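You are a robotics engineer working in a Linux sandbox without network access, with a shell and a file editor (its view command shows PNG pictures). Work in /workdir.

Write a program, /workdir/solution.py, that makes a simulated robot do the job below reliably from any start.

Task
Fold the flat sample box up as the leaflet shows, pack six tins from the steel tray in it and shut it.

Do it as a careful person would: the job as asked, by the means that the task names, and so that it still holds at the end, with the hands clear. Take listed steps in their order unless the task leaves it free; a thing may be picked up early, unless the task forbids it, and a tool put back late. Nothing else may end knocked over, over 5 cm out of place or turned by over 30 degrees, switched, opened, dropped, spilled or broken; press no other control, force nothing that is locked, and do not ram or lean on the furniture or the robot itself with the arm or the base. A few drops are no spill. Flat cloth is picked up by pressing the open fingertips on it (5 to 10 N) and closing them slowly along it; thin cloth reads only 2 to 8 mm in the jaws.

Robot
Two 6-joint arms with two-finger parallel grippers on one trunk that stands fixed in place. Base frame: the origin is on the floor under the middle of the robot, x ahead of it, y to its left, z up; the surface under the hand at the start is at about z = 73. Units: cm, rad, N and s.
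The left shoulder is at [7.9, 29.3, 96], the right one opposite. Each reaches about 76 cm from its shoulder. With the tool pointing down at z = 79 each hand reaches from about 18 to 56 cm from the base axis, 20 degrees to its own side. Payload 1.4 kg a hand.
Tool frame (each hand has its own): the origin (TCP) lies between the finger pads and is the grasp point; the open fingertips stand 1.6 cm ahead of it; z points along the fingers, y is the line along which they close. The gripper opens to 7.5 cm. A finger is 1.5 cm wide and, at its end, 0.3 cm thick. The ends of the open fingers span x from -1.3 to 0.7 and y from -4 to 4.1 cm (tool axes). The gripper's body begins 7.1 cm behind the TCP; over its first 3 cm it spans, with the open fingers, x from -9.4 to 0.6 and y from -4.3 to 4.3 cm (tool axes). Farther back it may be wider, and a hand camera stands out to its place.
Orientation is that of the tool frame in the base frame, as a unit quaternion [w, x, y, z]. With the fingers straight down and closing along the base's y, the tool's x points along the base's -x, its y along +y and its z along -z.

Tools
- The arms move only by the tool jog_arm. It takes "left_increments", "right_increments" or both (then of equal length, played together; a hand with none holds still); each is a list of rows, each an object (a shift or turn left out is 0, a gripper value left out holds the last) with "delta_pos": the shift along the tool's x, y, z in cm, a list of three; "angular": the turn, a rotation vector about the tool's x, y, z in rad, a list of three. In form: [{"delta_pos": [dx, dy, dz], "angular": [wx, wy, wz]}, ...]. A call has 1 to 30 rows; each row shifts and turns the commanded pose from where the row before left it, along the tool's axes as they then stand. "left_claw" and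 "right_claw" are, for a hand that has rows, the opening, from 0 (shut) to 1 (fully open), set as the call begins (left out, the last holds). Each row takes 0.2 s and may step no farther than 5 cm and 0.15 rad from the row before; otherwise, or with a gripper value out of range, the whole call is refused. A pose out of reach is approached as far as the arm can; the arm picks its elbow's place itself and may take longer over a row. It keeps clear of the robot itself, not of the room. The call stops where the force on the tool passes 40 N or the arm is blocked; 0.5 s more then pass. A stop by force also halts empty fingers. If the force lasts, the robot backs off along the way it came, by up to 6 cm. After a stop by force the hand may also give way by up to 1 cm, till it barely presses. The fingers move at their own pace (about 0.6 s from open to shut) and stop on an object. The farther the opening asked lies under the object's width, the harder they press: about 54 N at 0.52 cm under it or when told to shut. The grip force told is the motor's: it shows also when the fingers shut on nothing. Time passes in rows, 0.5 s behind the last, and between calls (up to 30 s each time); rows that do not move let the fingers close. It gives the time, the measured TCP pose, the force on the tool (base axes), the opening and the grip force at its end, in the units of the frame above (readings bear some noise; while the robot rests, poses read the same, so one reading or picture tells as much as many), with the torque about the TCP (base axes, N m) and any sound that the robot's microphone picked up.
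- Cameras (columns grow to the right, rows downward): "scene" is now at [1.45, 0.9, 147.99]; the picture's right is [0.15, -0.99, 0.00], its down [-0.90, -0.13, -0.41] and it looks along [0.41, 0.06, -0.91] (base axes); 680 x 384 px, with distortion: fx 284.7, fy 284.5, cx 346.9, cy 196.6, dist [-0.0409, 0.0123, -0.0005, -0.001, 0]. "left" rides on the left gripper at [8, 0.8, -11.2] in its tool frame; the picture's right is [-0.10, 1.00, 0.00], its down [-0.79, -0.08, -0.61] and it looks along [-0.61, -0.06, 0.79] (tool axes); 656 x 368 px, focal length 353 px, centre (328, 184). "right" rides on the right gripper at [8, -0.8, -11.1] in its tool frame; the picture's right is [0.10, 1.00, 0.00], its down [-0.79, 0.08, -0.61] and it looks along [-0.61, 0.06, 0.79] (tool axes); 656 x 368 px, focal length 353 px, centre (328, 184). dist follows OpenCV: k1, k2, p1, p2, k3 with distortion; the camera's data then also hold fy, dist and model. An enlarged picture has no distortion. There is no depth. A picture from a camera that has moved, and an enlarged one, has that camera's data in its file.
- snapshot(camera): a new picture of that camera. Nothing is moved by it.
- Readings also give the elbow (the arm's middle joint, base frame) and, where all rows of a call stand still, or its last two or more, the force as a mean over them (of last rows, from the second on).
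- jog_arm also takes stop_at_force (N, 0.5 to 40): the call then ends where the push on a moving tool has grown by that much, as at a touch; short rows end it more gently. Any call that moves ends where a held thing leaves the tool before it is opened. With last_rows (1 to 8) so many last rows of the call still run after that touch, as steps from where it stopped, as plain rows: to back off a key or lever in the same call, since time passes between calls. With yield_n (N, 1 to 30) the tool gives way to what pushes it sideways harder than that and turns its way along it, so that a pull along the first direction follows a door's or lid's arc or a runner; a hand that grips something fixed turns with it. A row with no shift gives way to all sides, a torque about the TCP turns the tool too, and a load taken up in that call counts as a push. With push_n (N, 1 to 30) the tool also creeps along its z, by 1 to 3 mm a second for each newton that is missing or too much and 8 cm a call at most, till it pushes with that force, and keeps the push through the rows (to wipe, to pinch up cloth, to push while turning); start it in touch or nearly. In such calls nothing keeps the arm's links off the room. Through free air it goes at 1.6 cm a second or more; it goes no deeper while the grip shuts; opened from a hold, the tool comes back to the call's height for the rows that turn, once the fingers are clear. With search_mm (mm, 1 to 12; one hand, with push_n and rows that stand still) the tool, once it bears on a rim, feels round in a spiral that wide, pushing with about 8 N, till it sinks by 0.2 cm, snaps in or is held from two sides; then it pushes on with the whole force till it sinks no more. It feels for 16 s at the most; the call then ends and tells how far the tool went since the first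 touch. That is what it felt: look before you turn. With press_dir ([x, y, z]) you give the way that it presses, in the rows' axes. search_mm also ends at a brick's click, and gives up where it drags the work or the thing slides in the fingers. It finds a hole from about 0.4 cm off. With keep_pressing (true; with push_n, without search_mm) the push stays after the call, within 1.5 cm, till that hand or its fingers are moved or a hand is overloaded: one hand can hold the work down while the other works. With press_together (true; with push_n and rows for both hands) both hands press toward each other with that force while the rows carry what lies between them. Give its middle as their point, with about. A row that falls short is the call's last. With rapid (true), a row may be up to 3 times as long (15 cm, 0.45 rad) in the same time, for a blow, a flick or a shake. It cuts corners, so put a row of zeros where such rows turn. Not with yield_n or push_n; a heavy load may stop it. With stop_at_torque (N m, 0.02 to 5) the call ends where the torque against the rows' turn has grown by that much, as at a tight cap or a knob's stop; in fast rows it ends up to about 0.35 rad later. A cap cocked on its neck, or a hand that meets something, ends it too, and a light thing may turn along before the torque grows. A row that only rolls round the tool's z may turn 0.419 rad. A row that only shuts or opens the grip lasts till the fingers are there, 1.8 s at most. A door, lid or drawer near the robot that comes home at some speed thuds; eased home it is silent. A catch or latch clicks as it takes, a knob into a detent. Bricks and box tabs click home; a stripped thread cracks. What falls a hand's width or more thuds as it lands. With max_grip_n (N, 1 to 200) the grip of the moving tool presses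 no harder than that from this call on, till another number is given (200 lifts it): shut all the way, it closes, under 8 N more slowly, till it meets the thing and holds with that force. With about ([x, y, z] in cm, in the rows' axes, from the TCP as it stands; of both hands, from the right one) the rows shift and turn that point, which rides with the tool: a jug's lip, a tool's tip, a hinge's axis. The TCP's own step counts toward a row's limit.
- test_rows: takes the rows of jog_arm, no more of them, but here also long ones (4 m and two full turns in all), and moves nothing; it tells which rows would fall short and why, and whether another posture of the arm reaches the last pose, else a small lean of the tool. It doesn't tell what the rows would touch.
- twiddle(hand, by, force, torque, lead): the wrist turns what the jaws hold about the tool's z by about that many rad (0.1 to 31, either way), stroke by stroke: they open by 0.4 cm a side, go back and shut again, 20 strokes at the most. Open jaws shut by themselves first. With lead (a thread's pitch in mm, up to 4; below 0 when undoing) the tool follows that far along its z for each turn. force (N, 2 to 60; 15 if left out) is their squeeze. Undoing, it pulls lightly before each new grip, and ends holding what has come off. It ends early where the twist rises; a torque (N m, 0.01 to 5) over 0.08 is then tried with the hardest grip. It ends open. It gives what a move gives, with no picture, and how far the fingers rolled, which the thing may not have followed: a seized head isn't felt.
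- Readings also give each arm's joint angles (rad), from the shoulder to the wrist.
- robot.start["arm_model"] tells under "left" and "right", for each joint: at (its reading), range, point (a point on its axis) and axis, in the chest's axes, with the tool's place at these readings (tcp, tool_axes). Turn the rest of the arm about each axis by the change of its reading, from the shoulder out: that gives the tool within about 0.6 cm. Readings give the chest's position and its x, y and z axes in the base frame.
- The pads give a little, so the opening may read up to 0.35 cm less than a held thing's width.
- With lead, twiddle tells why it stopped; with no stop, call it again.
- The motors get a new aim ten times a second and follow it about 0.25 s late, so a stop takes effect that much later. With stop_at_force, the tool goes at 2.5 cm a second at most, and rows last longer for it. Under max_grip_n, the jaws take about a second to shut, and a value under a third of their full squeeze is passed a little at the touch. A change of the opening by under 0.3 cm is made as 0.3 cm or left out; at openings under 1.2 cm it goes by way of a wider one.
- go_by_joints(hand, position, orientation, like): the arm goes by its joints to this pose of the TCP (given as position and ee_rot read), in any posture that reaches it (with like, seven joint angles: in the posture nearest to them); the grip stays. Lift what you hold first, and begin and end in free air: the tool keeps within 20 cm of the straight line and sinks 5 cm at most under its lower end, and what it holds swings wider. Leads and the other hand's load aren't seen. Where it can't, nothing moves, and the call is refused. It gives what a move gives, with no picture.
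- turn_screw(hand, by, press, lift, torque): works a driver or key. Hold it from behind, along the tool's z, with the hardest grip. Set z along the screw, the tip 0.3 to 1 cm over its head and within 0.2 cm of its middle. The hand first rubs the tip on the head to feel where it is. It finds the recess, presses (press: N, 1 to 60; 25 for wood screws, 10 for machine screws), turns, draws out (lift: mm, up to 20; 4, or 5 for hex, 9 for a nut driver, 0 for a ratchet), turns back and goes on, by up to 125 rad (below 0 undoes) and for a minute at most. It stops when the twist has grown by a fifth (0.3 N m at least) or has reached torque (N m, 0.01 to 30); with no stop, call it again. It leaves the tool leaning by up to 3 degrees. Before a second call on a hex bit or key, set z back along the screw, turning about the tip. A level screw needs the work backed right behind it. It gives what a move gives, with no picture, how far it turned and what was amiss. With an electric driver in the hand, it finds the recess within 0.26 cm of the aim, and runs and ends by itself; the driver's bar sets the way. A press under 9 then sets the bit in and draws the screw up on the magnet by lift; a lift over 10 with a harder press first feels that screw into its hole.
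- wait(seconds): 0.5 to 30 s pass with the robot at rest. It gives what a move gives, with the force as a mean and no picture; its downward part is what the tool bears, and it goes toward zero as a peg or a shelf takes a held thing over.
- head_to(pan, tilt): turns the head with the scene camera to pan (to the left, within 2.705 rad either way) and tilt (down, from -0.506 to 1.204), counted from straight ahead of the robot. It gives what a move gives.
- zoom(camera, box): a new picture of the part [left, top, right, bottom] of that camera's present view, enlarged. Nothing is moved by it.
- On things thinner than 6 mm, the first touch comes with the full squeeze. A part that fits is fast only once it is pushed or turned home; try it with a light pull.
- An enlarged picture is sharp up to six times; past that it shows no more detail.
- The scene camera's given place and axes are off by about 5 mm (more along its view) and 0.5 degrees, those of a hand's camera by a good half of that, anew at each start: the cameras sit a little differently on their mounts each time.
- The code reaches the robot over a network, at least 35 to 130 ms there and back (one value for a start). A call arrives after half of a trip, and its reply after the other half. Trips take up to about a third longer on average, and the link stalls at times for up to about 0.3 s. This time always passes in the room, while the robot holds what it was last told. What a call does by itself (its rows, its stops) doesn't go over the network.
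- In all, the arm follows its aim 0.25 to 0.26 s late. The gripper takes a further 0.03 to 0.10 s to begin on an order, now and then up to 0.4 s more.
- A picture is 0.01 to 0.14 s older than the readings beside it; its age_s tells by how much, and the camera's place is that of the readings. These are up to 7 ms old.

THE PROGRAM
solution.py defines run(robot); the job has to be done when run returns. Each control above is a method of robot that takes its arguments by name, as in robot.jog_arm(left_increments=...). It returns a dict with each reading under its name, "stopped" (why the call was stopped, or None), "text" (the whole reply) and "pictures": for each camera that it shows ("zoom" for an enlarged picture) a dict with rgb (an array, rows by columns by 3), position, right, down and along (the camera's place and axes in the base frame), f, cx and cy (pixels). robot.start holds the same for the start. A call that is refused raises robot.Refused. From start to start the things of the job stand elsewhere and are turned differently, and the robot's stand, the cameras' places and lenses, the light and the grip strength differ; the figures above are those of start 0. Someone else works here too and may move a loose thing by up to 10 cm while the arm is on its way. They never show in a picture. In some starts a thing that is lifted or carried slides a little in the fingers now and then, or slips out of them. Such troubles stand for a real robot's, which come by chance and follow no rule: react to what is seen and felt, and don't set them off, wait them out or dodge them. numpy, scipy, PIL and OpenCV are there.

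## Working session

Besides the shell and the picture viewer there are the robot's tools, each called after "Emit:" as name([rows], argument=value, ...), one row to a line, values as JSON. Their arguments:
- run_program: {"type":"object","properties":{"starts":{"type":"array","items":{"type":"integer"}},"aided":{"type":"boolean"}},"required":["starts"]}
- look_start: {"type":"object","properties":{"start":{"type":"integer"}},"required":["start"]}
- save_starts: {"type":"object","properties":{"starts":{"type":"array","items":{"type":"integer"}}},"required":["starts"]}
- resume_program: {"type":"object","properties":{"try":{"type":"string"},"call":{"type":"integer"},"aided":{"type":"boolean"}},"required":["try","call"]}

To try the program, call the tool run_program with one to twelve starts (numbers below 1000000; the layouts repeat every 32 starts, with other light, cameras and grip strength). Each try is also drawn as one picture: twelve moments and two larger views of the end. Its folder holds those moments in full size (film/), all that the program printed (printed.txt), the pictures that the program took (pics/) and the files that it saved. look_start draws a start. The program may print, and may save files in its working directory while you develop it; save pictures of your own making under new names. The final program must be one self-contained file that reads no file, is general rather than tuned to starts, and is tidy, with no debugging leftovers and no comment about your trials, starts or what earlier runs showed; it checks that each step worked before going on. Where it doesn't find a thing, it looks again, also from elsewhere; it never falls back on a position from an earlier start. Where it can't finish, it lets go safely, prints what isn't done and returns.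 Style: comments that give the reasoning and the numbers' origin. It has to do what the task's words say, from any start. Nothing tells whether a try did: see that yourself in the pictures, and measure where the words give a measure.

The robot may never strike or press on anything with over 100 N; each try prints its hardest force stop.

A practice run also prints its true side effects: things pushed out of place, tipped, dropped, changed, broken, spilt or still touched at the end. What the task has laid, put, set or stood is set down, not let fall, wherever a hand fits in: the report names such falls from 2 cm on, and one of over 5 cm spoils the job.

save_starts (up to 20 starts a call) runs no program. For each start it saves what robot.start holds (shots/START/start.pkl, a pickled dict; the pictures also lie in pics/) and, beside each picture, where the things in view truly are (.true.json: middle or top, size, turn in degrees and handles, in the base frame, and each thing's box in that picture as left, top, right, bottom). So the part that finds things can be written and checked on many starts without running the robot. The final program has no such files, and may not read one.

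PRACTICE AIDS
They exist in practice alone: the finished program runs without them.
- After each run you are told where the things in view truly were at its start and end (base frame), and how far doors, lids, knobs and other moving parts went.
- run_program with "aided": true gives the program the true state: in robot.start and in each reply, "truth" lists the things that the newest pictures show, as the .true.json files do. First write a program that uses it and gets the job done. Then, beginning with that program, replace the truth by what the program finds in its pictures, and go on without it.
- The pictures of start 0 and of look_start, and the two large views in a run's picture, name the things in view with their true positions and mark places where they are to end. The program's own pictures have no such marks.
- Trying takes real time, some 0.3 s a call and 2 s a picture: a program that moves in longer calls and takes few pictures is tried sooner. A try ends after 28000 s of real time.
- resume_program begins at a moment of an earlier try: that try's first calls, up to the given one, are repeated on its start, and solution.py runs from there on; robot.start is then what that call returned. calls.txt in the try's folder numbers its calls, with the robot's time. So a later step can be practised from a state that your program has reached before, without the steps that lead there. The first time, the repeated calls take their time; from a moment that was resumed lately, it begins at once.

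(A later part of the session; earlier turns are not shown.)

```bash
cd /workdir; cat dev/src/e_yfind.py dev/src/e_zroom.py
```

```text
# ---------------------------------------------------------------- finding things
TRAY_FLOOR = 0.4  # the tray's floor over the table
TRAY_SLOTS = 7.57 * np.array([[u, v, 0] for u in (-1, 0, 1) for v in (-0.5, 0.5)])  # where its tins stand


def top_view(view, pose, height, corner, size, pitch):
    """The pixels of a level grid (rows along x, columns along y), and the grid's points."""
    cells = np.round(np.divide(size, pitch)).astype(int)
    grid = np.dstack([np.mgrid[:cells[0], :cells[1]].transpose(1, 2, 0) * pitch + corner, np.full(cells, height)])
    return view.project(grid, pose), grid


def find_box(view, pose, angles, near, turns):
    """The box's pose by its green shape, anywhere on the table, and how well that shape fits (up to 1).

    Standing panels are drawn as they would look at the pose near; turns are degrees from it.
    """
    pitch, half, eye = 0.5, 80, pose[:3, 3]
    pixels, grid = top_view(view, pose, TABLE_Z, (-30, -110), (150, 200), pitch)
    evidence = (np.where(view.green(pixels), 1, -1) * view.shows(pixels)).astype(np.float32)
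    best = (-np.inf,)
    for turn in turns:
        box, shape = near @ frame(rot(Z * rad(turn))), np.zeros((2 * half + 1,) * 2, np.float32)
        for name, place in panel_frames(angles, box).items():
            corners = apply(place, np.insert(NET[name].outline, 2, CARD, 1))
            corners = eye + (corners - eye) * (TABLE_Z - eye[2]) / (corners[:, 2:] - eye[2])
            cv2.fillConvexPoly(shape, np.round((corners - box[:3, 3])[:, 1::-1] / pitch + half).astype(np.int32), 1)
        shape = 2 * shape - cv2.dilate(shape, np.ones((9, 9)))  # with a band of table round it
        score = cv2.matchTemplate(evidence, shape, cv2.TM_CCORR) / np.abs(shape).sum()
        row, column = np.unravel_index(score.argmax(), score.shape)
        best = max(best, (score.max(), turn, frame(box[:3, :3], grid[row + half, column + half])), key=lambda option: option[0])
    return best[2], best[0]


def find_table_edge(view, pose, box):
    """The table's front edge: the last line short of the box at which the picture changes all along.

    Where the robot's own plate hides that edge, the plate's outline is found, which is on the safe side.
    """
    pixels, grid = top_view(view, pose, TABLE_Z, (12, -50), (box[0, 3] - 19, 75), 0.25)
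    colour, plain = np.log(view.sample(view.rgb, pixels) + 8), view.shows(pixels, view.bare) & ~view.green(pixels)
    both = plain[4:] & plain[:-4]
    change = (np.minimum(np.linalg.norm(colour[4:] - colour[:-4], axis=2) / 0.35, 1) * both).sum(1) / np.maximum(both.sum(1), 60)
    return grid[np.flatnonzero(change > 0.85 * change.max())[-1], 0, 0] + 0.25


def find_standing(view, pose, frames):
    """What stands behind the box, as the leaflet does: whatever is there that is not of the wood's colour.

    Each is given as a block over all of the table that it hides, as high as the leaflet (27 cm).
    """
    pitch = 0.5
    pixels, grid = top_view(view, pose, TABLE_Z, frames["floor"][:2, 3] + [4, -42], (50, 88), pitch)
    red, _, blue = cv2.split(np.log(cv2.GaussianBlur(view.sample(view.rgb, pixels), (0, 0), 1) + 10))
    bare = np.isinf(first_panel_hit(frames, pose[:3, 3], grid.reshape(-1, 3))).reshape(red.shape)
    from_card = pitch * cv2.distanceTransform(bare.astype(np.uint8), cv2.DIST_L2, 3)
    shown = view.shows(pixels) & (from_card > 1.5)
    if not np.any(shown & (from_card < 4.5)):
        return []
    wood = np.median((blue - red)[shown & (from_card < 4.5)])
    other = cv2.morphologyEx((shown & (blue - red > wood + 0.16)).astype(np.uint8), cv2.MORPH_OPEN, np.ones((3, 3)))
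    count, labels = cv2.connectedComponents(other)
    patches = [(grid[labels == k][:, :2], view.green(pixels)[labels == k].mean()) for k in range(1, count)]
    # The tray and the floor beside the table are pale too, but bear no green pictures of the box.
    return [Slab(cv2.convexHull(points.astype(np.float32))[:, 0], TABLE_Z, TABLE_Z + 27)
            for points, green in patches if len(points) * pitch ** 2 > 30 and green > 0.03]


def find_tray(tins, last=None):
    """The tray's pose by the rows that its tins stand in, and how many of them do; of equal ones, that nearest the last."""
    options = []
    for a, b in permutations(tins, 2):
        if abs(np.linalg.norm(b - a) - 7.57) < 0.6:
            for yaw, slot in product(np.arctan2(*(b - a)[1::-1]) + np.array([0, np.pi / 2]), TRAY_SLOTS):
                tray = frame(rot(Z * yaw), a - rot(Z * yaw) @ slot)
                misses = cdist(apply(tray, TRAY_SLOTS), tins).min(1)
                moved = 0 if last is None else cdist(apply(tray, TRAY_SLOTS), apply(last, TRAY_SLOTS)).min(1).mean()
                options.append((np.sum(misses < 0.9), -moved - misses[misses < 0.9].mean(), tray))
    count, _, tray = max(options, key=lambda option: option[:2], default=(0, 0, last))
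    return tray, count


def find_tins(view, pose, height, corner, size, pitch):
    """The middles of the tins whose lids lie at this height, best first, each with its score (0 to 1).

    A lid's cream label is 2.05 cm in radius. All the way round it has more blue than
    its gold rim, the tray, the table and the card; in shadow it still has a greater share of blue.
    """
    pixels, _ = top_view(view, pose, height, corner, size, pitch)
    shown = view.shows(pixels, view.bare).astype(np.float32)
    red, _, blue = cv2.split(np.log(cv2.GaussianBlur(view.sample(view.rgb, pixels), (0, 0), 0.6) + 10))
    cues = np.dstack([blue, blue - red])

    def at(image, radius, way):
        move = np.column_stack([np.eye(2), -radius * way[::-1] / pitch])
        return cv2.warpAffine(image, move, image.shape[1::-1])

    plain = np.dstack([cv2.morphologyEx(blue, cv2.MORPH_CLOSE, np.ones((int(0.3 / pitch) * 2 + 1,) * 2)), cues[..., 1]])  # without the print
    falls = []
    for angle in np.linspace(0, 2 * np.pi, 24, endpoint=False):
        way = np.array([np.cos(angle), np.sin(angle)])
        inside = np.minimum(at(plain, 1.0, way), at(plain, 1.7, way))
        fall = (inside - np.minimum(at(cues, 2.2, way), at(cues, 2.2 + 2 * pitch, way))).max(-1)
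        seen = np.minimum(*(at(shown, radius, way) for radius in (1.5, 2.5))) > 0.5
        falls.append(np.where(seen, np.clip(fall / 0.25, -1, 1), 0.4))
    score = cv2.GaussianBlur(np.sort(falls, 0)[:12].mean(0), (0, 0), 0.15 / pitch)
    found = []
    while score.max() > 0.5:
        cell = np.array(np.unravel_index(score.argmax(), score.shape))
        cells = np.argwhere(score > 0.9 * score.max())
        middle = cells[np.linalg.norm(cells - cell, axis=1) < 1 / pitch].mean(0)
        found.append((np.r_[corner + middle * pitch, height - TIN_HEIGHT / 2], score.max()))
        cv2.circle(score, cell[::-1].tolist(), int(4 / pitch), 0, -1)
    return found


# ---------------------------------------------------------------- keeping clear
def finger_section(z):
    """A finger's slanted edge (x) and its thickness at this z."""
    zs, slanted, _, thick = np.array(FINGER[::-1]).T
    return np.interp(z, zs, slanted), np.interp(z, zs, thick)


def build_balls():
    """Balls that cover the hand: x, y, z, radius, room to keep, and which jaw carries them (or 0)."""
    balls = []
    for z in (1.45, 0.9, 0.3, -0.4, -1.2, -2.1, -3.1, -4.3, -5.6):
        slanted, thick = finger_section(z)
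        radius = thick / 2
        for x in np.linspace(slanted + radius, 0.7 - radius, 2 + int((0.7 - slanted) / max(1.0, thick))):
            balls += [(x, side * radius, z, radius, 0.25 + 0.05 * (1.6 - z), side) for side in (1, -1)]
    balls += [(x, y, -8.3, 1.9, 0.8, 0) for x in (-7.6, -5.3, -3.1, -0.9) for y in (-3, 0, 3)]
    balls += [(-4.4, 0, -12.5, 3.4, 1.2, 0), (-4.4, 0, -16.6, 4.3, 1.5, 0), (8.1, 0, -12.4, 3.5, 1.2, 0),
              (1, 0, -13.5, 1.7, 1.2, 0), (4, 0, -13.5, 1.7, 1.2, 0)]
    return np.array(balls)


HAND_BALLS = build_balls()
LINK_RADII = np.array([6, 6, 6, 6.5, 5.5, 5, 5, 5, 5])
RADII = np.r_[HAND_BALLS[:, 3], LINK_RADII]
KEEP = np.r_[HAND_BALLS[:, 4], np.full(len(LINK_RADII), 1.5)]
ON_FINGER = np.r_[HAND_BALLS[:, 5] != 0, np.zeros(len(LINK_RADII), bool)]
AT_TIP = np.r_[HAND_BALLS[:, 2] > 0, np.zeros(len(LINK_RADII), bool)]
ON_HAND = np.arange(len(RADII)) < len(HAND_BALLS)
# The robot stops its arms well short of each other and of its body; test_rows tells by how much.
APART = RADII + np.r_[np.where(HAND_BALLS[:-5, 5] != 0, 1.25, 1.5), 1.25, 3.5, 1, 1, 1, np.full(len(LINK_RADII), 2.1)]
BULKY = (RADII > 0.7) | (np.r_[HAND_BALLS[:, 2], LINK_RADII * 0] > 1)
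PLATE_FRONT, PLATE_TOP = 16.5, 91  # of the plate that carries the arms
ROBOT_BODY = [Slab([(-20, -52), (PLATE_FRONT, -52), (PLATE_FRONT, 52), (-20, 52)], 82.5, PLATE_TOP),
              Slab([(-8, -8), (8, -8), (8, 8), (-8, 8)], 0, 160)]  # the trunk and the head's mast


def arm_balls(hand, poses, q, opening):
    """The centres of the balls that cover hand and arm, for any number of poses."""
    local = HAND_BALLS[:, :3] + np.outer(HAND_BALLS[:, 5], Y) * opening / 2
    on_hand = np.einsum("...ij,nj->...ni", poses[..., :3, :3], local) + poses[..., None, :3, 3]
    out = np.stack([np.cos(q[..., 0]), SIGN[hand] * np.sin(q[..., 0]), 0 * q[..., 0]], -1)
    shoulder = arm_base(hand) + SHOULDER_OUT * out + SHOULDER_Z * Z
    lean, slope = q[..., 1:2], q[..., 1:2] + q[..., 2:3] - FOREARM_BEND
    elbow = shoulder + UPPER_ARM * (np.sin(lean) * out + np.cos(lean) * Z)
    wrist = elbow + FOREARM * (np.sin(slope) * out + np.cos(slope) * Z)
    links = [shoulder + t * (elbow - shoulder) for t in (0.25, 0.5, 0.75, 1)] + [elbow + t * (wrist - elbow) for t in np.linspace(0.2, 1, 5)]
    return np.concatenate([on_hand, np.stack(links, -2)], -2)


class Stage:
    """One moment of a move: the jaws' opening, the panels' places, what the fingers may touch, and the other arm's balls."""

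    def __init__(self, opening, frames, touched=(), other=None):
        self.opening, self.frames, self.touched, self.other = opening, frames, touched, other


BEST_PLACE = (41, -21, 6)  # x, y and yaw at which the arms' kinematics allow every step


class Room:
    """The table's front edge and the things that stand about."""

    def __init__(self):
        self.put_edge(0)
        self.offsets = dict.fromkeys(HANDS, 0.0)  # of the arms' joints
        self.leniency = 0.0  # how much of the room to keep from the card is waived
        self.tray, self.tray_parts, self.standing = None, [], []
        self.loose = []  # the middles of the tins that are yet to be packed
        self.packed = []  # and of those that are, in the box frame

    def put_edge(self, edge):
        self.edge, self.table = edge, Slab([(edge, -150), (200, -150), (200, 150), (edge, 150)], 0, TABLE_Z)

    def put_tray(self, pose):
        """The tray measures 24 by 16 cm, and its rim is 1.2 cm high."""
        def slab(x, y, height):
            return Slab(apply(pose, box_corners(x, y, (0,))[[0, 1, 3, 2]])[:, :2], TABLE_Z, TABLE_Z + height)

        self.tray, self.tray_parts = pose, [slab((-12, 12), (-8, 8), TRAY_FLOOR)]
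        for s in (1, -1):
            self.tray_parts += [slab((11.6 * s, 12 * s), (-8, 8), 1.2), slab((-12, 12), (7.6 * s, 8 * s), 1.2)]

    def obstacles(self):
        return [*self.standing, *self.tray_parts, *map(Drum, self.loose)]

    def margin(self, frames):
        """By how much the box would lie safely on the table like this, and clear of the other things."""
        outline = place_cuts(frames, np.arange(0, len(CUT_PANEL), 4))[0]
        floor = apply(frames["floor"], [[0, 0, 0], [0, -6, 0]])  # the lid draws the weight 6 cm back
        return min(floor[0, 0] - self.edge - 6, floor[1, 0] - self.edge - 3, *(slab.distance(outline).min() for slab in self.obstacles()))

    def places(self, yaws):
        """Poses for the box on the table, beginning with those where both hands reach it best."""
        grid = np.array(list(product(np.arange(36.5, 51, 1.5), np.arange(-31.5, 0, 1.5), yaws)))
        away = np.linalg.norm((grid - BEST_PLACE) / [2, 2.5, 9], axis=1)
        return [frame(rot(Z * rad(yaw)), [x, y, TABLE_Z]) for x, y, yaw in grid[np.argsort(away)]]

    def reach(self, hand, poses):
        return arm_angles(hand, poses, self.offsets[hand])

    def clearance(self, hand, poses, q, stage):
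        """The least room to spare round the arm at each of these poses, in cm."""
        balls = arm_balls(hand, poses, q, stage.opening)
        gaps = np.where(ON_FINGER & ("table" in stage.touched), 9, self.table.distance(balls))
        for slab in self.obstacles():
            gaps = np.minimum(gaps, slab.distance(balls))
        for middle in self.packed:
            gap = Drum(apply(stage.frames["floor"], middle)).distance(balls)
            gaps = np.minimum(gaps, np.where(AT_TIP & ("tin" in stage.touched), 9, gap))
        for slab in ROBOT_BODY:
            gaps = np.minimum(gaps, np.where(ON_HAND, slab.distance(balls), 99))
        for name, panel in NET.items():
            gap = panel.distance(apply(inverse(stage.frames[name]), balls)) + self.leniency
            gaps = np.minimum(gaps, np.where(ON_FINGER & (name in stage.touched), 9, gap))
        least = (gaps - RADII - KEEP).min(1)
        if stage.other is not None and len(poses):
            theirs = stage.other.reshape(-1, len(RADII), 3)[:, BULKY]
            apart = cdist(balls[:, BULKY].reshape(-1, 3), theirs.reshape(-1, 3)) - np.tile(APART[BULKY], len(theirs))
            least = np.minimum(least, (apart.min(1).reshape(len(poses), -1) - APART[BULKY]).min(1))
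        return least

    def spare(self, hand, poses, stages):
        """For each candidate's poses (one per stage): the least room to spare, in cm.

        A twentieth of a radian to a joint's limit counts as a centimetre.
        """
        q, room = self.reach(hand, poses)
        steady = np.abs(np.diff(q, axis=1)).max((1, 2), initial=0) < 2.5
        spare = np.where(steady, 20 * room.min(1) - 1, -9.0)
        for k, stage in enumerate(stages):
            live = np.flatnonzero(spare > 0)
            spare[live] = np.minimum(spare[live], self.clearance(hand, poses[live, k], q[live, k], stage))
        return spare


def leanings(tilts, bearings=12, rolls=12):
    """Tool orientations: each tilt from straight down, toward every bearing, at every roll."""
    down = np.diag([-1.0, 1, -1])
    return np.array([rot(rad(tilt) * np.array([np.cos(b), np.sin(b), 0])) @ rot(Z * roll) @ down
                     for tilt in tilts for b in np.linspace(0, 2 * np.pi, bearings if tilt else 1, endpoint=False)
                     for roll in np.linspace(0, 2 * np.pi, rolls, endpoint=False)])


def slant(turns):
    return np.arccos(-turns[..., 2, 2].clip(-1, 1))


def frames_of(turns, places):
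    poses = np.zeros(np.broadcast_shapes(turns.shape[:-2], np.shape(places)[:-1]) + (4, 4))
    poses[..., :3, :3], poses[..., :3, 3], poses[..., 3, 3] = turns, places, 1
    return poses


def finger_edges(opening, sides=(1, -1)):
    """Points along the four long edges of the fingers, in the tool frame."""
    z = np.arange(1.6, -6.2, -0.25)
    slanted, thick = finger_section(z)
    return np.vstack([np.column_stack([x, side * (opening / 2 + y), z])
                      for side in sides for x in (slanted, 0 * z + 0.7) for y in (0 * z, thick)])


def touching(turns, place, name, point, face, opening=0.0, sides=(1, -1)):
    """Tool poses with the fingertips at a point of a panel, drawn back till they just touch it.

    Place is the panel's frame, and face is 1 for its upper face and -1 for its underside.
    Also gives how far up the finger the touch may come, if angles are off by 5 degrees.
    """
    tip = np.array([0, np.mean(sides) * (opening / 2 + 0.14), TIP])
    local = finger_edges(opening, sides) - tip
    edges = local @ np.swapaxes(place[:3, :3].T @ turns, 1, 2) + [*point, 0]
    depths = np.where(NET[name].outside(edges) < 0, -face * edges[..., 2], -9)
    up = -local[(depths - 0.09 * local[:, 2]).argmax(1), 2]
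    seat = np.array([*point, CARD * (face > 0)]) + np.outer(face * np.maximum(depths.max(1), 0), Z)
    return frames_of(turns, apply(place, seat) - turns @ tip), up
```

```bash
cd /workdir; cat dev/src/f_rig.py dev/src/g_eyes.py
```

```text
# ---------------------------------------------------------------- moving and looking
class Trouble(Exception):
    """A step did not go as it should."""


class Jam(Trouble):
    """The card resists more than a crease does."""


class Overload(Trouble):
    """The robot has stopped because the force on a tool read over 40 N."""


def shifted(pose, by):
    return frame(pose[:3, :3], pose[:3, 3] + by)


def between(a, b, share):
    turn = rot(share * rotvec(a[:3, :3].T @ b[:3, :3]))
    return frame(a[:3, :3] @ turn, a[:3, 3] + share * (b[:3, 3] - a[:3, 3]))


def gap_between(a, b):
    """Distance and angle between two poses."""
    return np.linalg.norm(b[:3, 3] - a[:3, 3]), np.linalg.norm(rotvec(a[:3, :3].T @ b[:3, :3]))


def read_pose(reply, hand):
    return frame(Rotation.from_quat(np.roll(reply[hand + "_ee_rot"], -1)).as_matrix(), reply[hand + "_position"])


STIFFNESS = np.array([300.0, 380.0, 290.0, 13.0, 11.0, 12.0])  # N m per rad
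GIVE = 0.01  # cm per N that pads and gears give, unseen by the readings
TIN_GRIP = np.array([-0.25, 0, 0.9])  # where a tin's axis crosses the pads
OTHER = {"left": "right", "right": "left"}
# Where the hands wait: high, and out of the head camera's way.
PARKED = {"left": frame(axes(-Z, [-1, -0.3, 0]), [30, 38, 99]), "right": frame(axes(-Z, -X), [32, -46, 99])}


class Rig:
    """The robot's calls in terms of true poses, and the world model kept up with them."""

    def __init__(self, robot):
        self.robot, self.world = robot, World()
        self.last = robot.start
        self.world.note_readings(self.last)
        self.aim = {hand: read_pose(self.last, hand) for hand in HANDS}  # as commanded
        self.room = Room()
        self.held = {}  # the true poses of hands that hold the box
        self.carrying = {}  # for a hand that has a tin: where it took it
        self.claw = dict.fromkeys(HANDS, 1.0)  # as commanded
        self.clicks = 0

    def call(self, name, **arguments):
        try:
            reply = getattr(self.robot, name)(**arguments)
        except self.robot.Refused as refusal:
            raise Trouble(f"{name} was refused: {refusal}") from refusal
        self.clicks += sum(line.count("click") for line in reply["text"].split("heard:")[1:])
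        if "left_position" in reply:
            self.last = reply
            self.world.note_readings(reply)
        return reply

    def command(self, hand, pose, push=None, at=None):
        """What to command for the tool to be at this pose while it pushes with a force at a point."""
        if push is None:
            return self.world.reading_for(hand, pose)
        reading = self.world.reading_for(hand, shifted(pose, GIVE * push))
        q = arm_angles(hand, reading)[0]
        unloaded, points, joint_axes = arm_chain(hand, q)
        at = apply(pose, TIP * Z) if at is None else at
        torque = np.sum(joint_axes * np.cross(at - points, push), 1) / 100
        return arm_chain(hand, q + torque / STIFFNESS)[0] @ inverse(unloaded) @ reading

    def play(self, paths, speed, resumes=3, **options):
        """Run through commanded poses, both hands in step, at about speed cm/s."""
        paths = {hand: [self.aim[hand], *path] for hand, path in paths.items()}
        legs = max(map(len, paths.values())) - 1
        rows = {hand: [path[0]] for hand, path in paths.items()}
        for leg in range(legs):
            ends = {hand: (path[min(leg, len(path) - 1)], path[min(leg + 1, len(path) - 1)]) for hand, path in paths.items()}
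            shift, turn = np.max([gap_between(*pair) for pair in ends.values()], 0)
            count = int(max(1, np.ceil(max(shift, 8 * turn) / (0.2 * speed)), np.ceil(max(shift / 4.5, turn / 0.14))))
            for hand, pair in ends.items():
                rows[hand] += [between(*pair, (k + 1) / count) for k in range(count)]
        total = max(map(len, rows.values())) - 1
        self.claw = {hand: options.get(hand + "_claw", claw) for hand, claw in self.claw.items()}
        for first in range(0, total, 30):
            steps = {hand + "_increments": [{"delta_pos": d[:3, 3].tolist(), "angular": rotvec(d[:3, :3]).tolist()}
                                            for d in (inverse(a) @ b for a, b in zip(poses[first:first + 30], poses[first + 1:]))]
                     for hand, poses in rows.items()}
            reply = self.call("jog_arm", **steps, **options)
            cut_short = reply["stopped"] or "out of reach" in reply["text"]
            for hand in rows:
                self.aim[hand] = read_pose(reply, hand) if cut_short else rows[hand][min(first + 30, total)]
            # The robot takes card that touches both open jaws for a held thing, and stops where it comes free.
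            freed = re.search(r"row (\d+) \((\w+) hand\): the held thing left", reply["text"])
            if freed and self.claw[freed[2]] > 0 and resumes:
                return self.play({hand: poses[first + int(freed[1]):] for hand, poses in rows.items()}, 1.05 * speed, resumes - 1, **options)
            if cut_short:
                reason = reply["stopped"] or "a pose was out of reach"
                raise (Overload if "force on the tool" in reason else Trouble)(reason)
        return reply

    def move(self, hand, poses, speed=10, opening=None, grip=None, push=None):
        options = {} if opening is None else {hand + "_claw": float(np.clip(opening / OPEN, 0, 1))}
        if grip is not None:
            options["max_grip_n"] = grip
        return self.play({hand: [self.command(hand, pose, push) for pose in np.reshape(poses, (-1, 4, 4))]}, speed, **options)

    def set_jaws(self, hand, opening, grip=None, rows=3):
        options = {hand + "_claw": float(np.clip(opening / OPEN, 0, 1)), **({} if grip is None else {"max_grip_n": grip})}
        return self.play({hand: [self.aim[hand]] * rows}, 10, **options)

    def force(self, hand):
        return np.array(self.last[hand + "_wrist_force"])

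    def bear_down(self, hand, pose, at, force, split=None):
        """Press on something level, by feel. Gives the pose at which the tool just bears.

        With split (a level direction and a distance), both open fingertips are
        to bear: the hand is rocked till the load lies that far from between them.
        """
        _, points, joint_axes = arm_chain(hand, arm_angles(hand, pose)[0])
        levers = np.cross(joint_axes, at - points)
        stiffness = np.linalg.inv(levers.T @ (levers / STIFFNESS[:, None]) / 100 + GIVE * np.eye(3))[2, 2]
        # The tips must stick before the joints are commanded to take a load, or they would stray.
        for sink in 3 / stiffness + np.arange(8) * max(0.2, 5 / stiffness):
            self.move(hand, shifted(pose, -sink * Z), speed=3)
            if self.force(hand)[2] > 6:
                break
        else:
            raise Trouble("nothing to press on")
        sink, rock, step = sink - (self.force(hand)[2] - 1) / stiffness, 0.0, 0.0
        axis, most = np.cross(split[0], Z) if split else X, 1.0
        for _ in range(6):
            seated = shifted(turn_about(at, rock * axis) @ pose, -sink * Z)
            self.play({hand: [self.command(hand, seated, -force * Z, at)]}, 4)
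            felt = self.force(hand)[2] - 1
            off = 100 * (self.last[hand + "_moment"] @ axis) / max(felt, 8) - split[1] if split else 0.0
            # Once both tips bear, a degree moves the load from one to the other, so the steps halve.
            most /= 2 if off * step < 0 else 1
            # Beyond the table's edge the second tip never bears; 2.4 degrees put it well below the card.
            step = 0.0 if -2 < off < 0.8 else np.clip(rock + rad(most) * np.sign(off), -0.07, 0.042) - rock
            if abs(felt - force) < 4 and abs(step) < 0.003:
                break
            sink += np.clip((force - felt) / stiffness, -0.4, 0.4) - 0.25 * OPEN * min(step, 0)
            rock += step
        return seated

    def steer(self, targets, speed=7, push=None, **options):
        """A step to true poses under a load that changes slowly, as that of a yielding crease does.

        Each joint is commanded as far beyond its goal as it last trailed its command.
        """
        paths = {}
        for hand, pose in targets.items():
            trail = arm_angles(hand, self.aim[hand])[0] - arm_angles(hand, read_pose(self.last, hand))[0]
            reading = self.command(hand, pose, (push or {}).get(hand))
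            q = arm_angles(hand, reading)[0]
            paths[hand] = [arm_chain(hand, q + trail)[0] @ inverse(arm_chain(hand, q)[0]) @ reading]
        return self.play(paths, speed, **options)

    def here(self, hand):
        """The true pose at which the tool is meant to rest."""
        return self.world.pose_for(hand, self.aim[hand])

    def balls(self, hand):
        return arm_balls(hand, self.world.tool(hand), self.world.true_joints(hand), self.world.opening[hand])

    def route(self, hand, goal, opening):
        """The shortest clear way, as poses with the room round each: straight in the joints, by way of a place near each end."""
        ends = np.array([self.here(hand), goal])
        stage = Stage(opening, self.world.frames(), other=self.balls(OTHER[hand]))
        tight = self.room.clearance(hand, ends, arm_angles(hand, ends)[0], stage)

        def line(a, b, pitch):
            """Poses so many radians apart, and the room round each."""
            q = np.linspace(a, b, 2 + int(np.abs(b - a).max() / pitch))[1:]
            poses = np.array([arm_chain(hand, angles)[0] for angles in q])
            return poses, self.room.clearance(hand, poses, q, stage)

        def clear(a, b):
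            # A quick test, then one so fine that no fingertip slips through a panel. Close to a tight end the way may be tight too.
            return all(np.all(room >= (tight - 0.15 + 0.12 * cdist(poses[:, :3, 3], ends[:, :3, 3])).min(1).clip(None, 0.3))
                       for poses, room in (line(a, b, pitch) for pitch in (0.1, 0.025)))

        def around(pose):
            """Joint angles for the pose, and for places higher up, drawn back and aside that can be reached from it."""
            inward = unit((arm_base(hand) - pose[:3, 3]) * [1, 1, 0])
            shifts = [height * (Z + share * inward) for height in (0, 6, 12, 20) for share in (0, 0.6)]
            shifts += [height * Z + way for height in (0, 5) for way in (-5 * pose[:3, 2], -10 * pose[:3, 2], 7 * X, -7 * X, 7 * Y, -7 * Y)]
            q, room = self.room.reach(hand, frames_of(pose[:3, :3], pose[:3, 3] + np.array(shifts[1:])))
            return [q[0]] + [via for via in q[1:][room[1:] > 0.06] if clear(q[0], via)]

        def ways():
            yield arm_angles(hand, ends)[0]
            firsts, lasts = map(around, ends)
            for middle in ([], [arm_angles(hand, PARKED[hand])[0]]):
                found = [np.array([firsts[0], a, *middle, b, lasts[0]]) for a in firsts for b in lasts]
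                yield from sorted(found, key=lambda q: np.linalg.norm(np.diff(q, axis=0), axis=1).sum())[::1 + len(found) // 150]

        for q in ways():
            legs = [(a, b) for a, b in zip(q, q[1:]) if np.any(a != b)]
            if all(clear(a, b) for a, b in sorted(legs, key=lambda leg: -np.abs(leg[0] - leg[1]).max())):
                return [step for a, b in legs for step in zip(*line(a, b, 0.025))]
        return None

    def travel(self, hand, goal, opening=None):
        present = self.world.opening[hand]
        way = self.route(hand, goal, present if opening is None else opening)
        if way is None:
            raise Trouble(f"no clear way for the {hand} hand")
        rows = [self.here(hand)] * (3 if opening is not None and opening < present - 1 else 1)  # the jaws narrow first
        # The arm cuts corners by up to half a row, so the rows are short where there is little room.
        for pose, room in way[:-1]:
            shift, turn = gap_between(rows[-1], pose)
            if max(shift, 30 * turn) > np.clip(1 + room, 1.5, 3.2):
                rows.append(pose)
        self.move(hand, [*rows[1:], goal], speed=22, opening=opening, grip=None if opening is None else 200)
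        # In free air the tool follows within 0.5 cm; more means that a stop has changed the robot's command.
        shift, turn = gap_between(self.aim[hand], read_pose(self.last, hand))
        if shift > 0.7 or turn > 0.03:
            self.aim[hand] = read_pose(self.last, hand)
            self.move(hand, goal)

    def unhold(self, hand):
        if hand in self.held:
            pose = self.held.pop(hand)
            self.move(hand, [pose, shifted(pose, 3 * Z)], speed=8)

    def draw_back(self, hand, pose):
        """Withdraw by 5 cm: along the fingers and up, or as nearly so as the arm can."""
        inward = unit((arm_base(hand) - pose[:3, 3]) * [1, 1, 0])
        ends = [shifted(pose, 5 * unit(way)) for way in (0.4 * Z - pose[:3, 2], -pose[:3, 2], Z, Z + 0.6 * inward, Z - 0.6 * inward, Z + 1.5 * inward)]
        self.move(hand, max(ends, key=lambda end: min(self.room.reach(hand, end)[1], 0.05)), speed=7)

    def park(self, hand):
        """Take a hand out of the way. Where the model knows no clear way from it, it first draws back."""
        self.unhold(hand)
        for _ in range(4):
            here = self.here(hand)
            if gap_between(here, PARKED[hand])[0] < 3:
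                return
            with suppress(Trouble):
                if self.route(hand, PARKED[hand], self.world.opening[hand]) is not None:
                    return self.travel(hand, PARKED[hand])
                self.draw_back(hand, here)
        raise Trouble(f"no clear way to park the {hand} hand")


HEAD_POSES = [(-0.2, 1.1), (0.25, 1.0), (-0.55, 0.95)]  # pan and tilt; the first shows box and tray alike
TIN_COUNT = 6
# The lid's wings come down to 8.7 cm from the middle and its flap to v = 5.9. These spots
# keep about a centimetre from them and between the tins, and more between the rows for a finger.
SPOTS = np.array([[u, v, CARD + TIN_HEIGHT / 2] for v in (-3.3, 2.6) for u in (5.55, 0, -5.55)])
CLEARLY = 6  # the lead in score by which one reading of a picture must beat another


class Eyes(Rig):
    """Looks that tell where things are and what a step has done to the card."""

    def __init__(self, robot):
        super().__init__(robot)
        self.shapes = [{}]  # what the creases may have become since the last look, the likeliest first
        self.calibrated, self.worked = set(), set()  # hands and creases
        self.random = np.random.default_rng(0)
        self.head = None
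        self.first_sight = None  # the head's first view, and the box's pose in it
        self.world.put_box(frame(rot(Z * rad(BEST_PLACE[2])), [*BEST_PLACE[:2], TABLE_Z]), 20)  # that is: anywhere

    def snap(self, camera):
        return self.masked(camera, self.call("snapshot", camera=camera)["pictures"][camera])

    def zoom(self, wide, points):
        """An enlarged part of the head's view that shows these points."""
        pixels = wide.project(points, self.world.camera(wide))
        low, high = np.clip([pixels.min(0) - 12, pixels.max(0) + 12], 0, wide.size)
        return self.masked("scene", self.call("zoom", camera="scene", box=[*map(int, low), *map(int, high)])["pictures"]["zoom"])

    def masked(self, camera, picture):
        """A view in which the robot's plate and the tins in the box and in the hand hide the card."""
        view = self.world.view(camera, picture)
        view.bare = view.hidden.copy()
        if camera == "scene":
            view.hide(box_corners((5, PLATE_FRONT), (-45, 45), (PLATE_TOP,)), self.world.camera(view), grow=2)
        tins = [apply(self.world.box(), middle) for middle in self.room.packed]
        for middle in tins + [apply(self.world.tool(hand), TIN_GRIP) for hand in self.carrying]:
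            view.hide(Drum(middle).corners(), self.world.camera(view), grow=4)
        return view

    def expect(self, shape, *others):
        """The creases are about to be bent. They may end in this shape, short of it, beyond it or in one of the others."""
        now = self.world.angles()
        self.worked.update(shape)
        count = 1 + int(max(abs(angle - now[name]) for name, angle in shape.items()) / 15)
        self.shapes = [{name: now[name] + share * (angle - now[name]) for name, angle in shape.items()}
                       for share in (*np.linspace(1, 0, count + 1), 1 + 1 / count)] + list(others)

    def weigh(self, view, worlds):
        """The world that explains a view best, and whether it does so clearly. In a tie the first wins."""
        fits = [world.fit(view) for world in worlds]
        fits[0].score += CLEARLY / 2
        best = max(fits, key=lambda fit: fit.score)
        return best, not any(fit.differs(best) and fit.score > best.score - CLEARLY for fit in fits)

    def check(self, hand):
        """Just before a touch: place the box anew by this hand's camera, so that the arm's errors cancel."""
        view, box = self.snap(hand), self.world.box()
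        for shift in (0.6, 2.0):
            fit = self.world.supposing({}, box, shift, wander=1.5).fit(view)
            if fit.good:
                self.world = fit.world
                moved, turned = gap_between(box, self.world.box())
                if moved > 2.5 or turned > rad(7):
                    raise Trouble("the box has moved")
                return view
        # Some views show few edges; then it must do that the green is where it should be.
        card, wrong = self.world.silhouette(view)
        if wrong > 0.15 * card + 5:
            raise Trouble("the box is not as it was")
        return view

    def look(self, hand):
        """See what a step has done: by this hand's camera if that leaves no doubt, else by the head's."""
        fit, clear = self.weigh(self.snap(hand), [self.world.supposing(shape, self.world.box(), 1.0) for shape in self.shapes])
        if fit.good and clear:
            self.world, self.shapes = fit.world, [{}]
        else:
            self.survey()

    def survey(self):
        """With both hands out of the way, find the box and all else anew by the head's camera."""
        for hand in HANDS:
            self.park(hand)
        found = False
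        for pan, tilt in HEAD_POSES:
            if self.head != (pan, tilt):
                self.call("head_to", pan=pan, tilt=tilt)
                self.head = pan, tilt
                self.world.doubt("scene_mount", [0.1] * 6)
            wide = self.snap("scene")
            close = self.place_box(wide)
            if close:
                found = True
                self.room.standing = find_standing(wide, self.world.camera(wide), self.world.frames()) or self.room.standing
                # The edge is sought before the box comes near it, but with all that is known of the camera by now.
                first, box = self.first_sight = self.first_sight or (wide, self.world.box())
                self.room.put_edge(find_table_edge(first, self.world.camera(first), box))
                if self.count_tins(wide, close) >= TIN_COUNT:
                    return
        if not found:
            raise Trouble("the box is not to be seen")

    def place_box(self, wide):
        """Find the box by its outline, then its pose and shape by its edges in an enlarged view. Gives that view, or None."""
        before = self.world
        placed = [find_box(wide, before.camera(wide), {**before.angles(), **shape}, before.box(), np.arange(-64, 65, 4))
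                  for shape in self.shapes]
        worlds = [before.supposing(shape, pose, 0.8) for shape, (pose, _) in zip(self.shapes, placed)]
        self.world = worlds[int(np.argmax([score for _, score in placed]))]
        close = self.zoom(wide, np.vstack([place_cuts(world.frames(), slice(None))[0] for world in worlds[:1] + [self.world]]))
        fit = self.weigh(close, worlds)[0]
        for name in sorted(self.worked):  # a crease whose panels aren't where they should be may stand at any angle
            if fit.doubts(name):
                others = [fit.world.supposing({name: angle}, fit.world.box()).fit(close) for angle in range(-10, 141, 15)]
                best = max(others, key=lambda other: other.score)
                fit = best if best.score > fit.score + CLEARLY else fit
        self.world = fit.world if fit.good else before
        if not fit.good:
            return None
        self.shapes = [{}]
        return close

    def count_tins(self, wide, close):
        """Note which tins are packed, which are loose, and where the tray stands. Gives their number."""
        box, room, tins = self.world.box(), self.room, []
        if self.world.angles()["back"] > 20:  # the raised lid hides them, and they are all in by then
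            return TIN_COUNT

        def outside(at):
            return NET["floor"].outside(apply(inverse(box), at))

        def search(view, height, points, margin, pitch, least):
            corner = np.min(points, 0)[:2] - margin
            found = find_tins(view, self.world.camera(view), TABLE_Z + height + TIN_HEIGHT, corner, np.max(points, 0)[:2] + margin - corner, pitch)
            return [at for at, score in found if score > least]

        rough = search(wide, TRAY_FLOOR, [[room.edge, -60], [75, 50]], 0, 0.2, 0.5)
        rough = [at for at in rough if outside(at) > 0 and all(slab.outside(at) > 0 for slab in room.standing)]
        while rough:
            near = np.linalg.norm(np.subtract(rough, rough[0]), axis=1) < 20
            group, rough = np.array(rough)[near], list(np.array(rough)[~near])
            # The wide view may miss some; the tins on the tray stand up to 15 cm apart.
            margin = 8 if len(group) + len(room.packed) >= TIN_COUNT else 16
            view = self.zoom(wide, np.vstack([group + margin * way for way in (X, -X, Y, -Y)]))
            tins += [at for at in search(view, TRAY_FLOOR, group, margin + 3, 0.12, 0.55)
                     if outside(at) > 0 and all(np.linalg.norm(at - other) > 3 for other in tins)]
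        tray, count = find_tray(tins, room.tray)
        if count > max(1, len(tins) - 2):
            room.put_tray(tray)
        on_tray = [bool(room.tray_parts) and room.tray_parts[0].outside(at) < 0 for at in tins]
        tins = [at if on else at - TRAY_FLOOR * Z for at, on in zip(tins, on_tray)]
        inside = [apply(inverse(box), at) for at in search(close, CARD, apply(box, SPOTS), 6, 0.12, 0.55) if outside(at) < -1.5]
        # A tin that was felt in the jaws till it stood in the box is there, even if shadow hides it.
        unseen = [old for old in room.packed if all(np.linalg.norm(old - at) > 3 for at in inside)]
        tidy = [np.all(np.abs(SPOTS - at) < [1.15, 1.3, 1], 1).any() for at in inside]
        room.packed = [at for at, good in zip(inside, tidy) if good] + unseen[:max(TIN_COUNT - len(inside) - len(tins), 0)]
        room.loose = tins + [apply(box, at) for at, good in zip(inside, tidy) if not good]
        return len(room.packed) + len(room.loose)

    def calibrate(self, hand):
        """Learn an arm's and its camera's errors from three views of the box, as unlike as the arm allows."""
        turns, seen = leanings((0, 18, 36), 8, 12), []
        targets = apply(self.world.box(), [[0, 0, 0], [-6, 6, 0], [-6, -6, 0]])
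        poses = frames_of(turns, targets[:, None] - turns @ apply(LENS[hand], 29 * Z)).reshape(-1, 4, 4)
        q, room = arm_angles(hand, poses)
        keep = (room > 0.25) & (poses[:, 2, 3] > TABLE_Z + 11)  # till then the tips may be 2.5 cm off
        poses, q = poses[keep], q[keep] * [1, 1, 1, 1, 1, 0.6]
        clear = self.room.spare(hand, poses[:, None], [Stage(OPEN, self.world.frames(), other=self.balls(OTHER[hand]))]) > 1.5
        poses, q, before = poses[clear], q[clear], self.world
        for _ in range(min(3, len(poses))):
            merit = cdist(q, seen).min(1) if seen else -np.abs(q[:, 5]) / 2
            k = np.argmax(merit - 0.8 * slant(poses[:, :3, :3]) + self.random.uniform(0, 0.15, len(q)))
            self.travel(hand, poses[k], OPEN)
            view, world = self.snap(hand), self.world
            # The errors may be beyond one fit's reach, so it begins from several guesses.
            guesses = self.random.multivariate_normal(world.x, world.cov, 8)
            fit = max((world.fit(view, guess) for guess in (world.x, *guesses)), key=lambda fit: fit.score)
            if not fit.good or len(fit.found) < 0.75 * len(fit.expected):
                self.world = before
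                raise Trouble(f"the {hand} hand's camera does not see the box as the head's did")
            self.world = fit.world
            seen.append(q[k])
        self.room.offsets[hand] = rad(self.world.x[SLOT[hand + "_offset"]])
        self.calibrated.add(hand)

    def approach(self, hand, place, opening):
        """Take a hand to a pose given in the box frame, with the other out of the way unless it holds, and look from there."""
        if OTHER[hand] not in self.held:
            self.park(OTHER[hand])
        self.unhold(hand)
        if hand not in self.calibrated:
            self.calibrate(hand)
        self.travel(hand, self.world.box() @ place, opening)
        self.check(hand)
```

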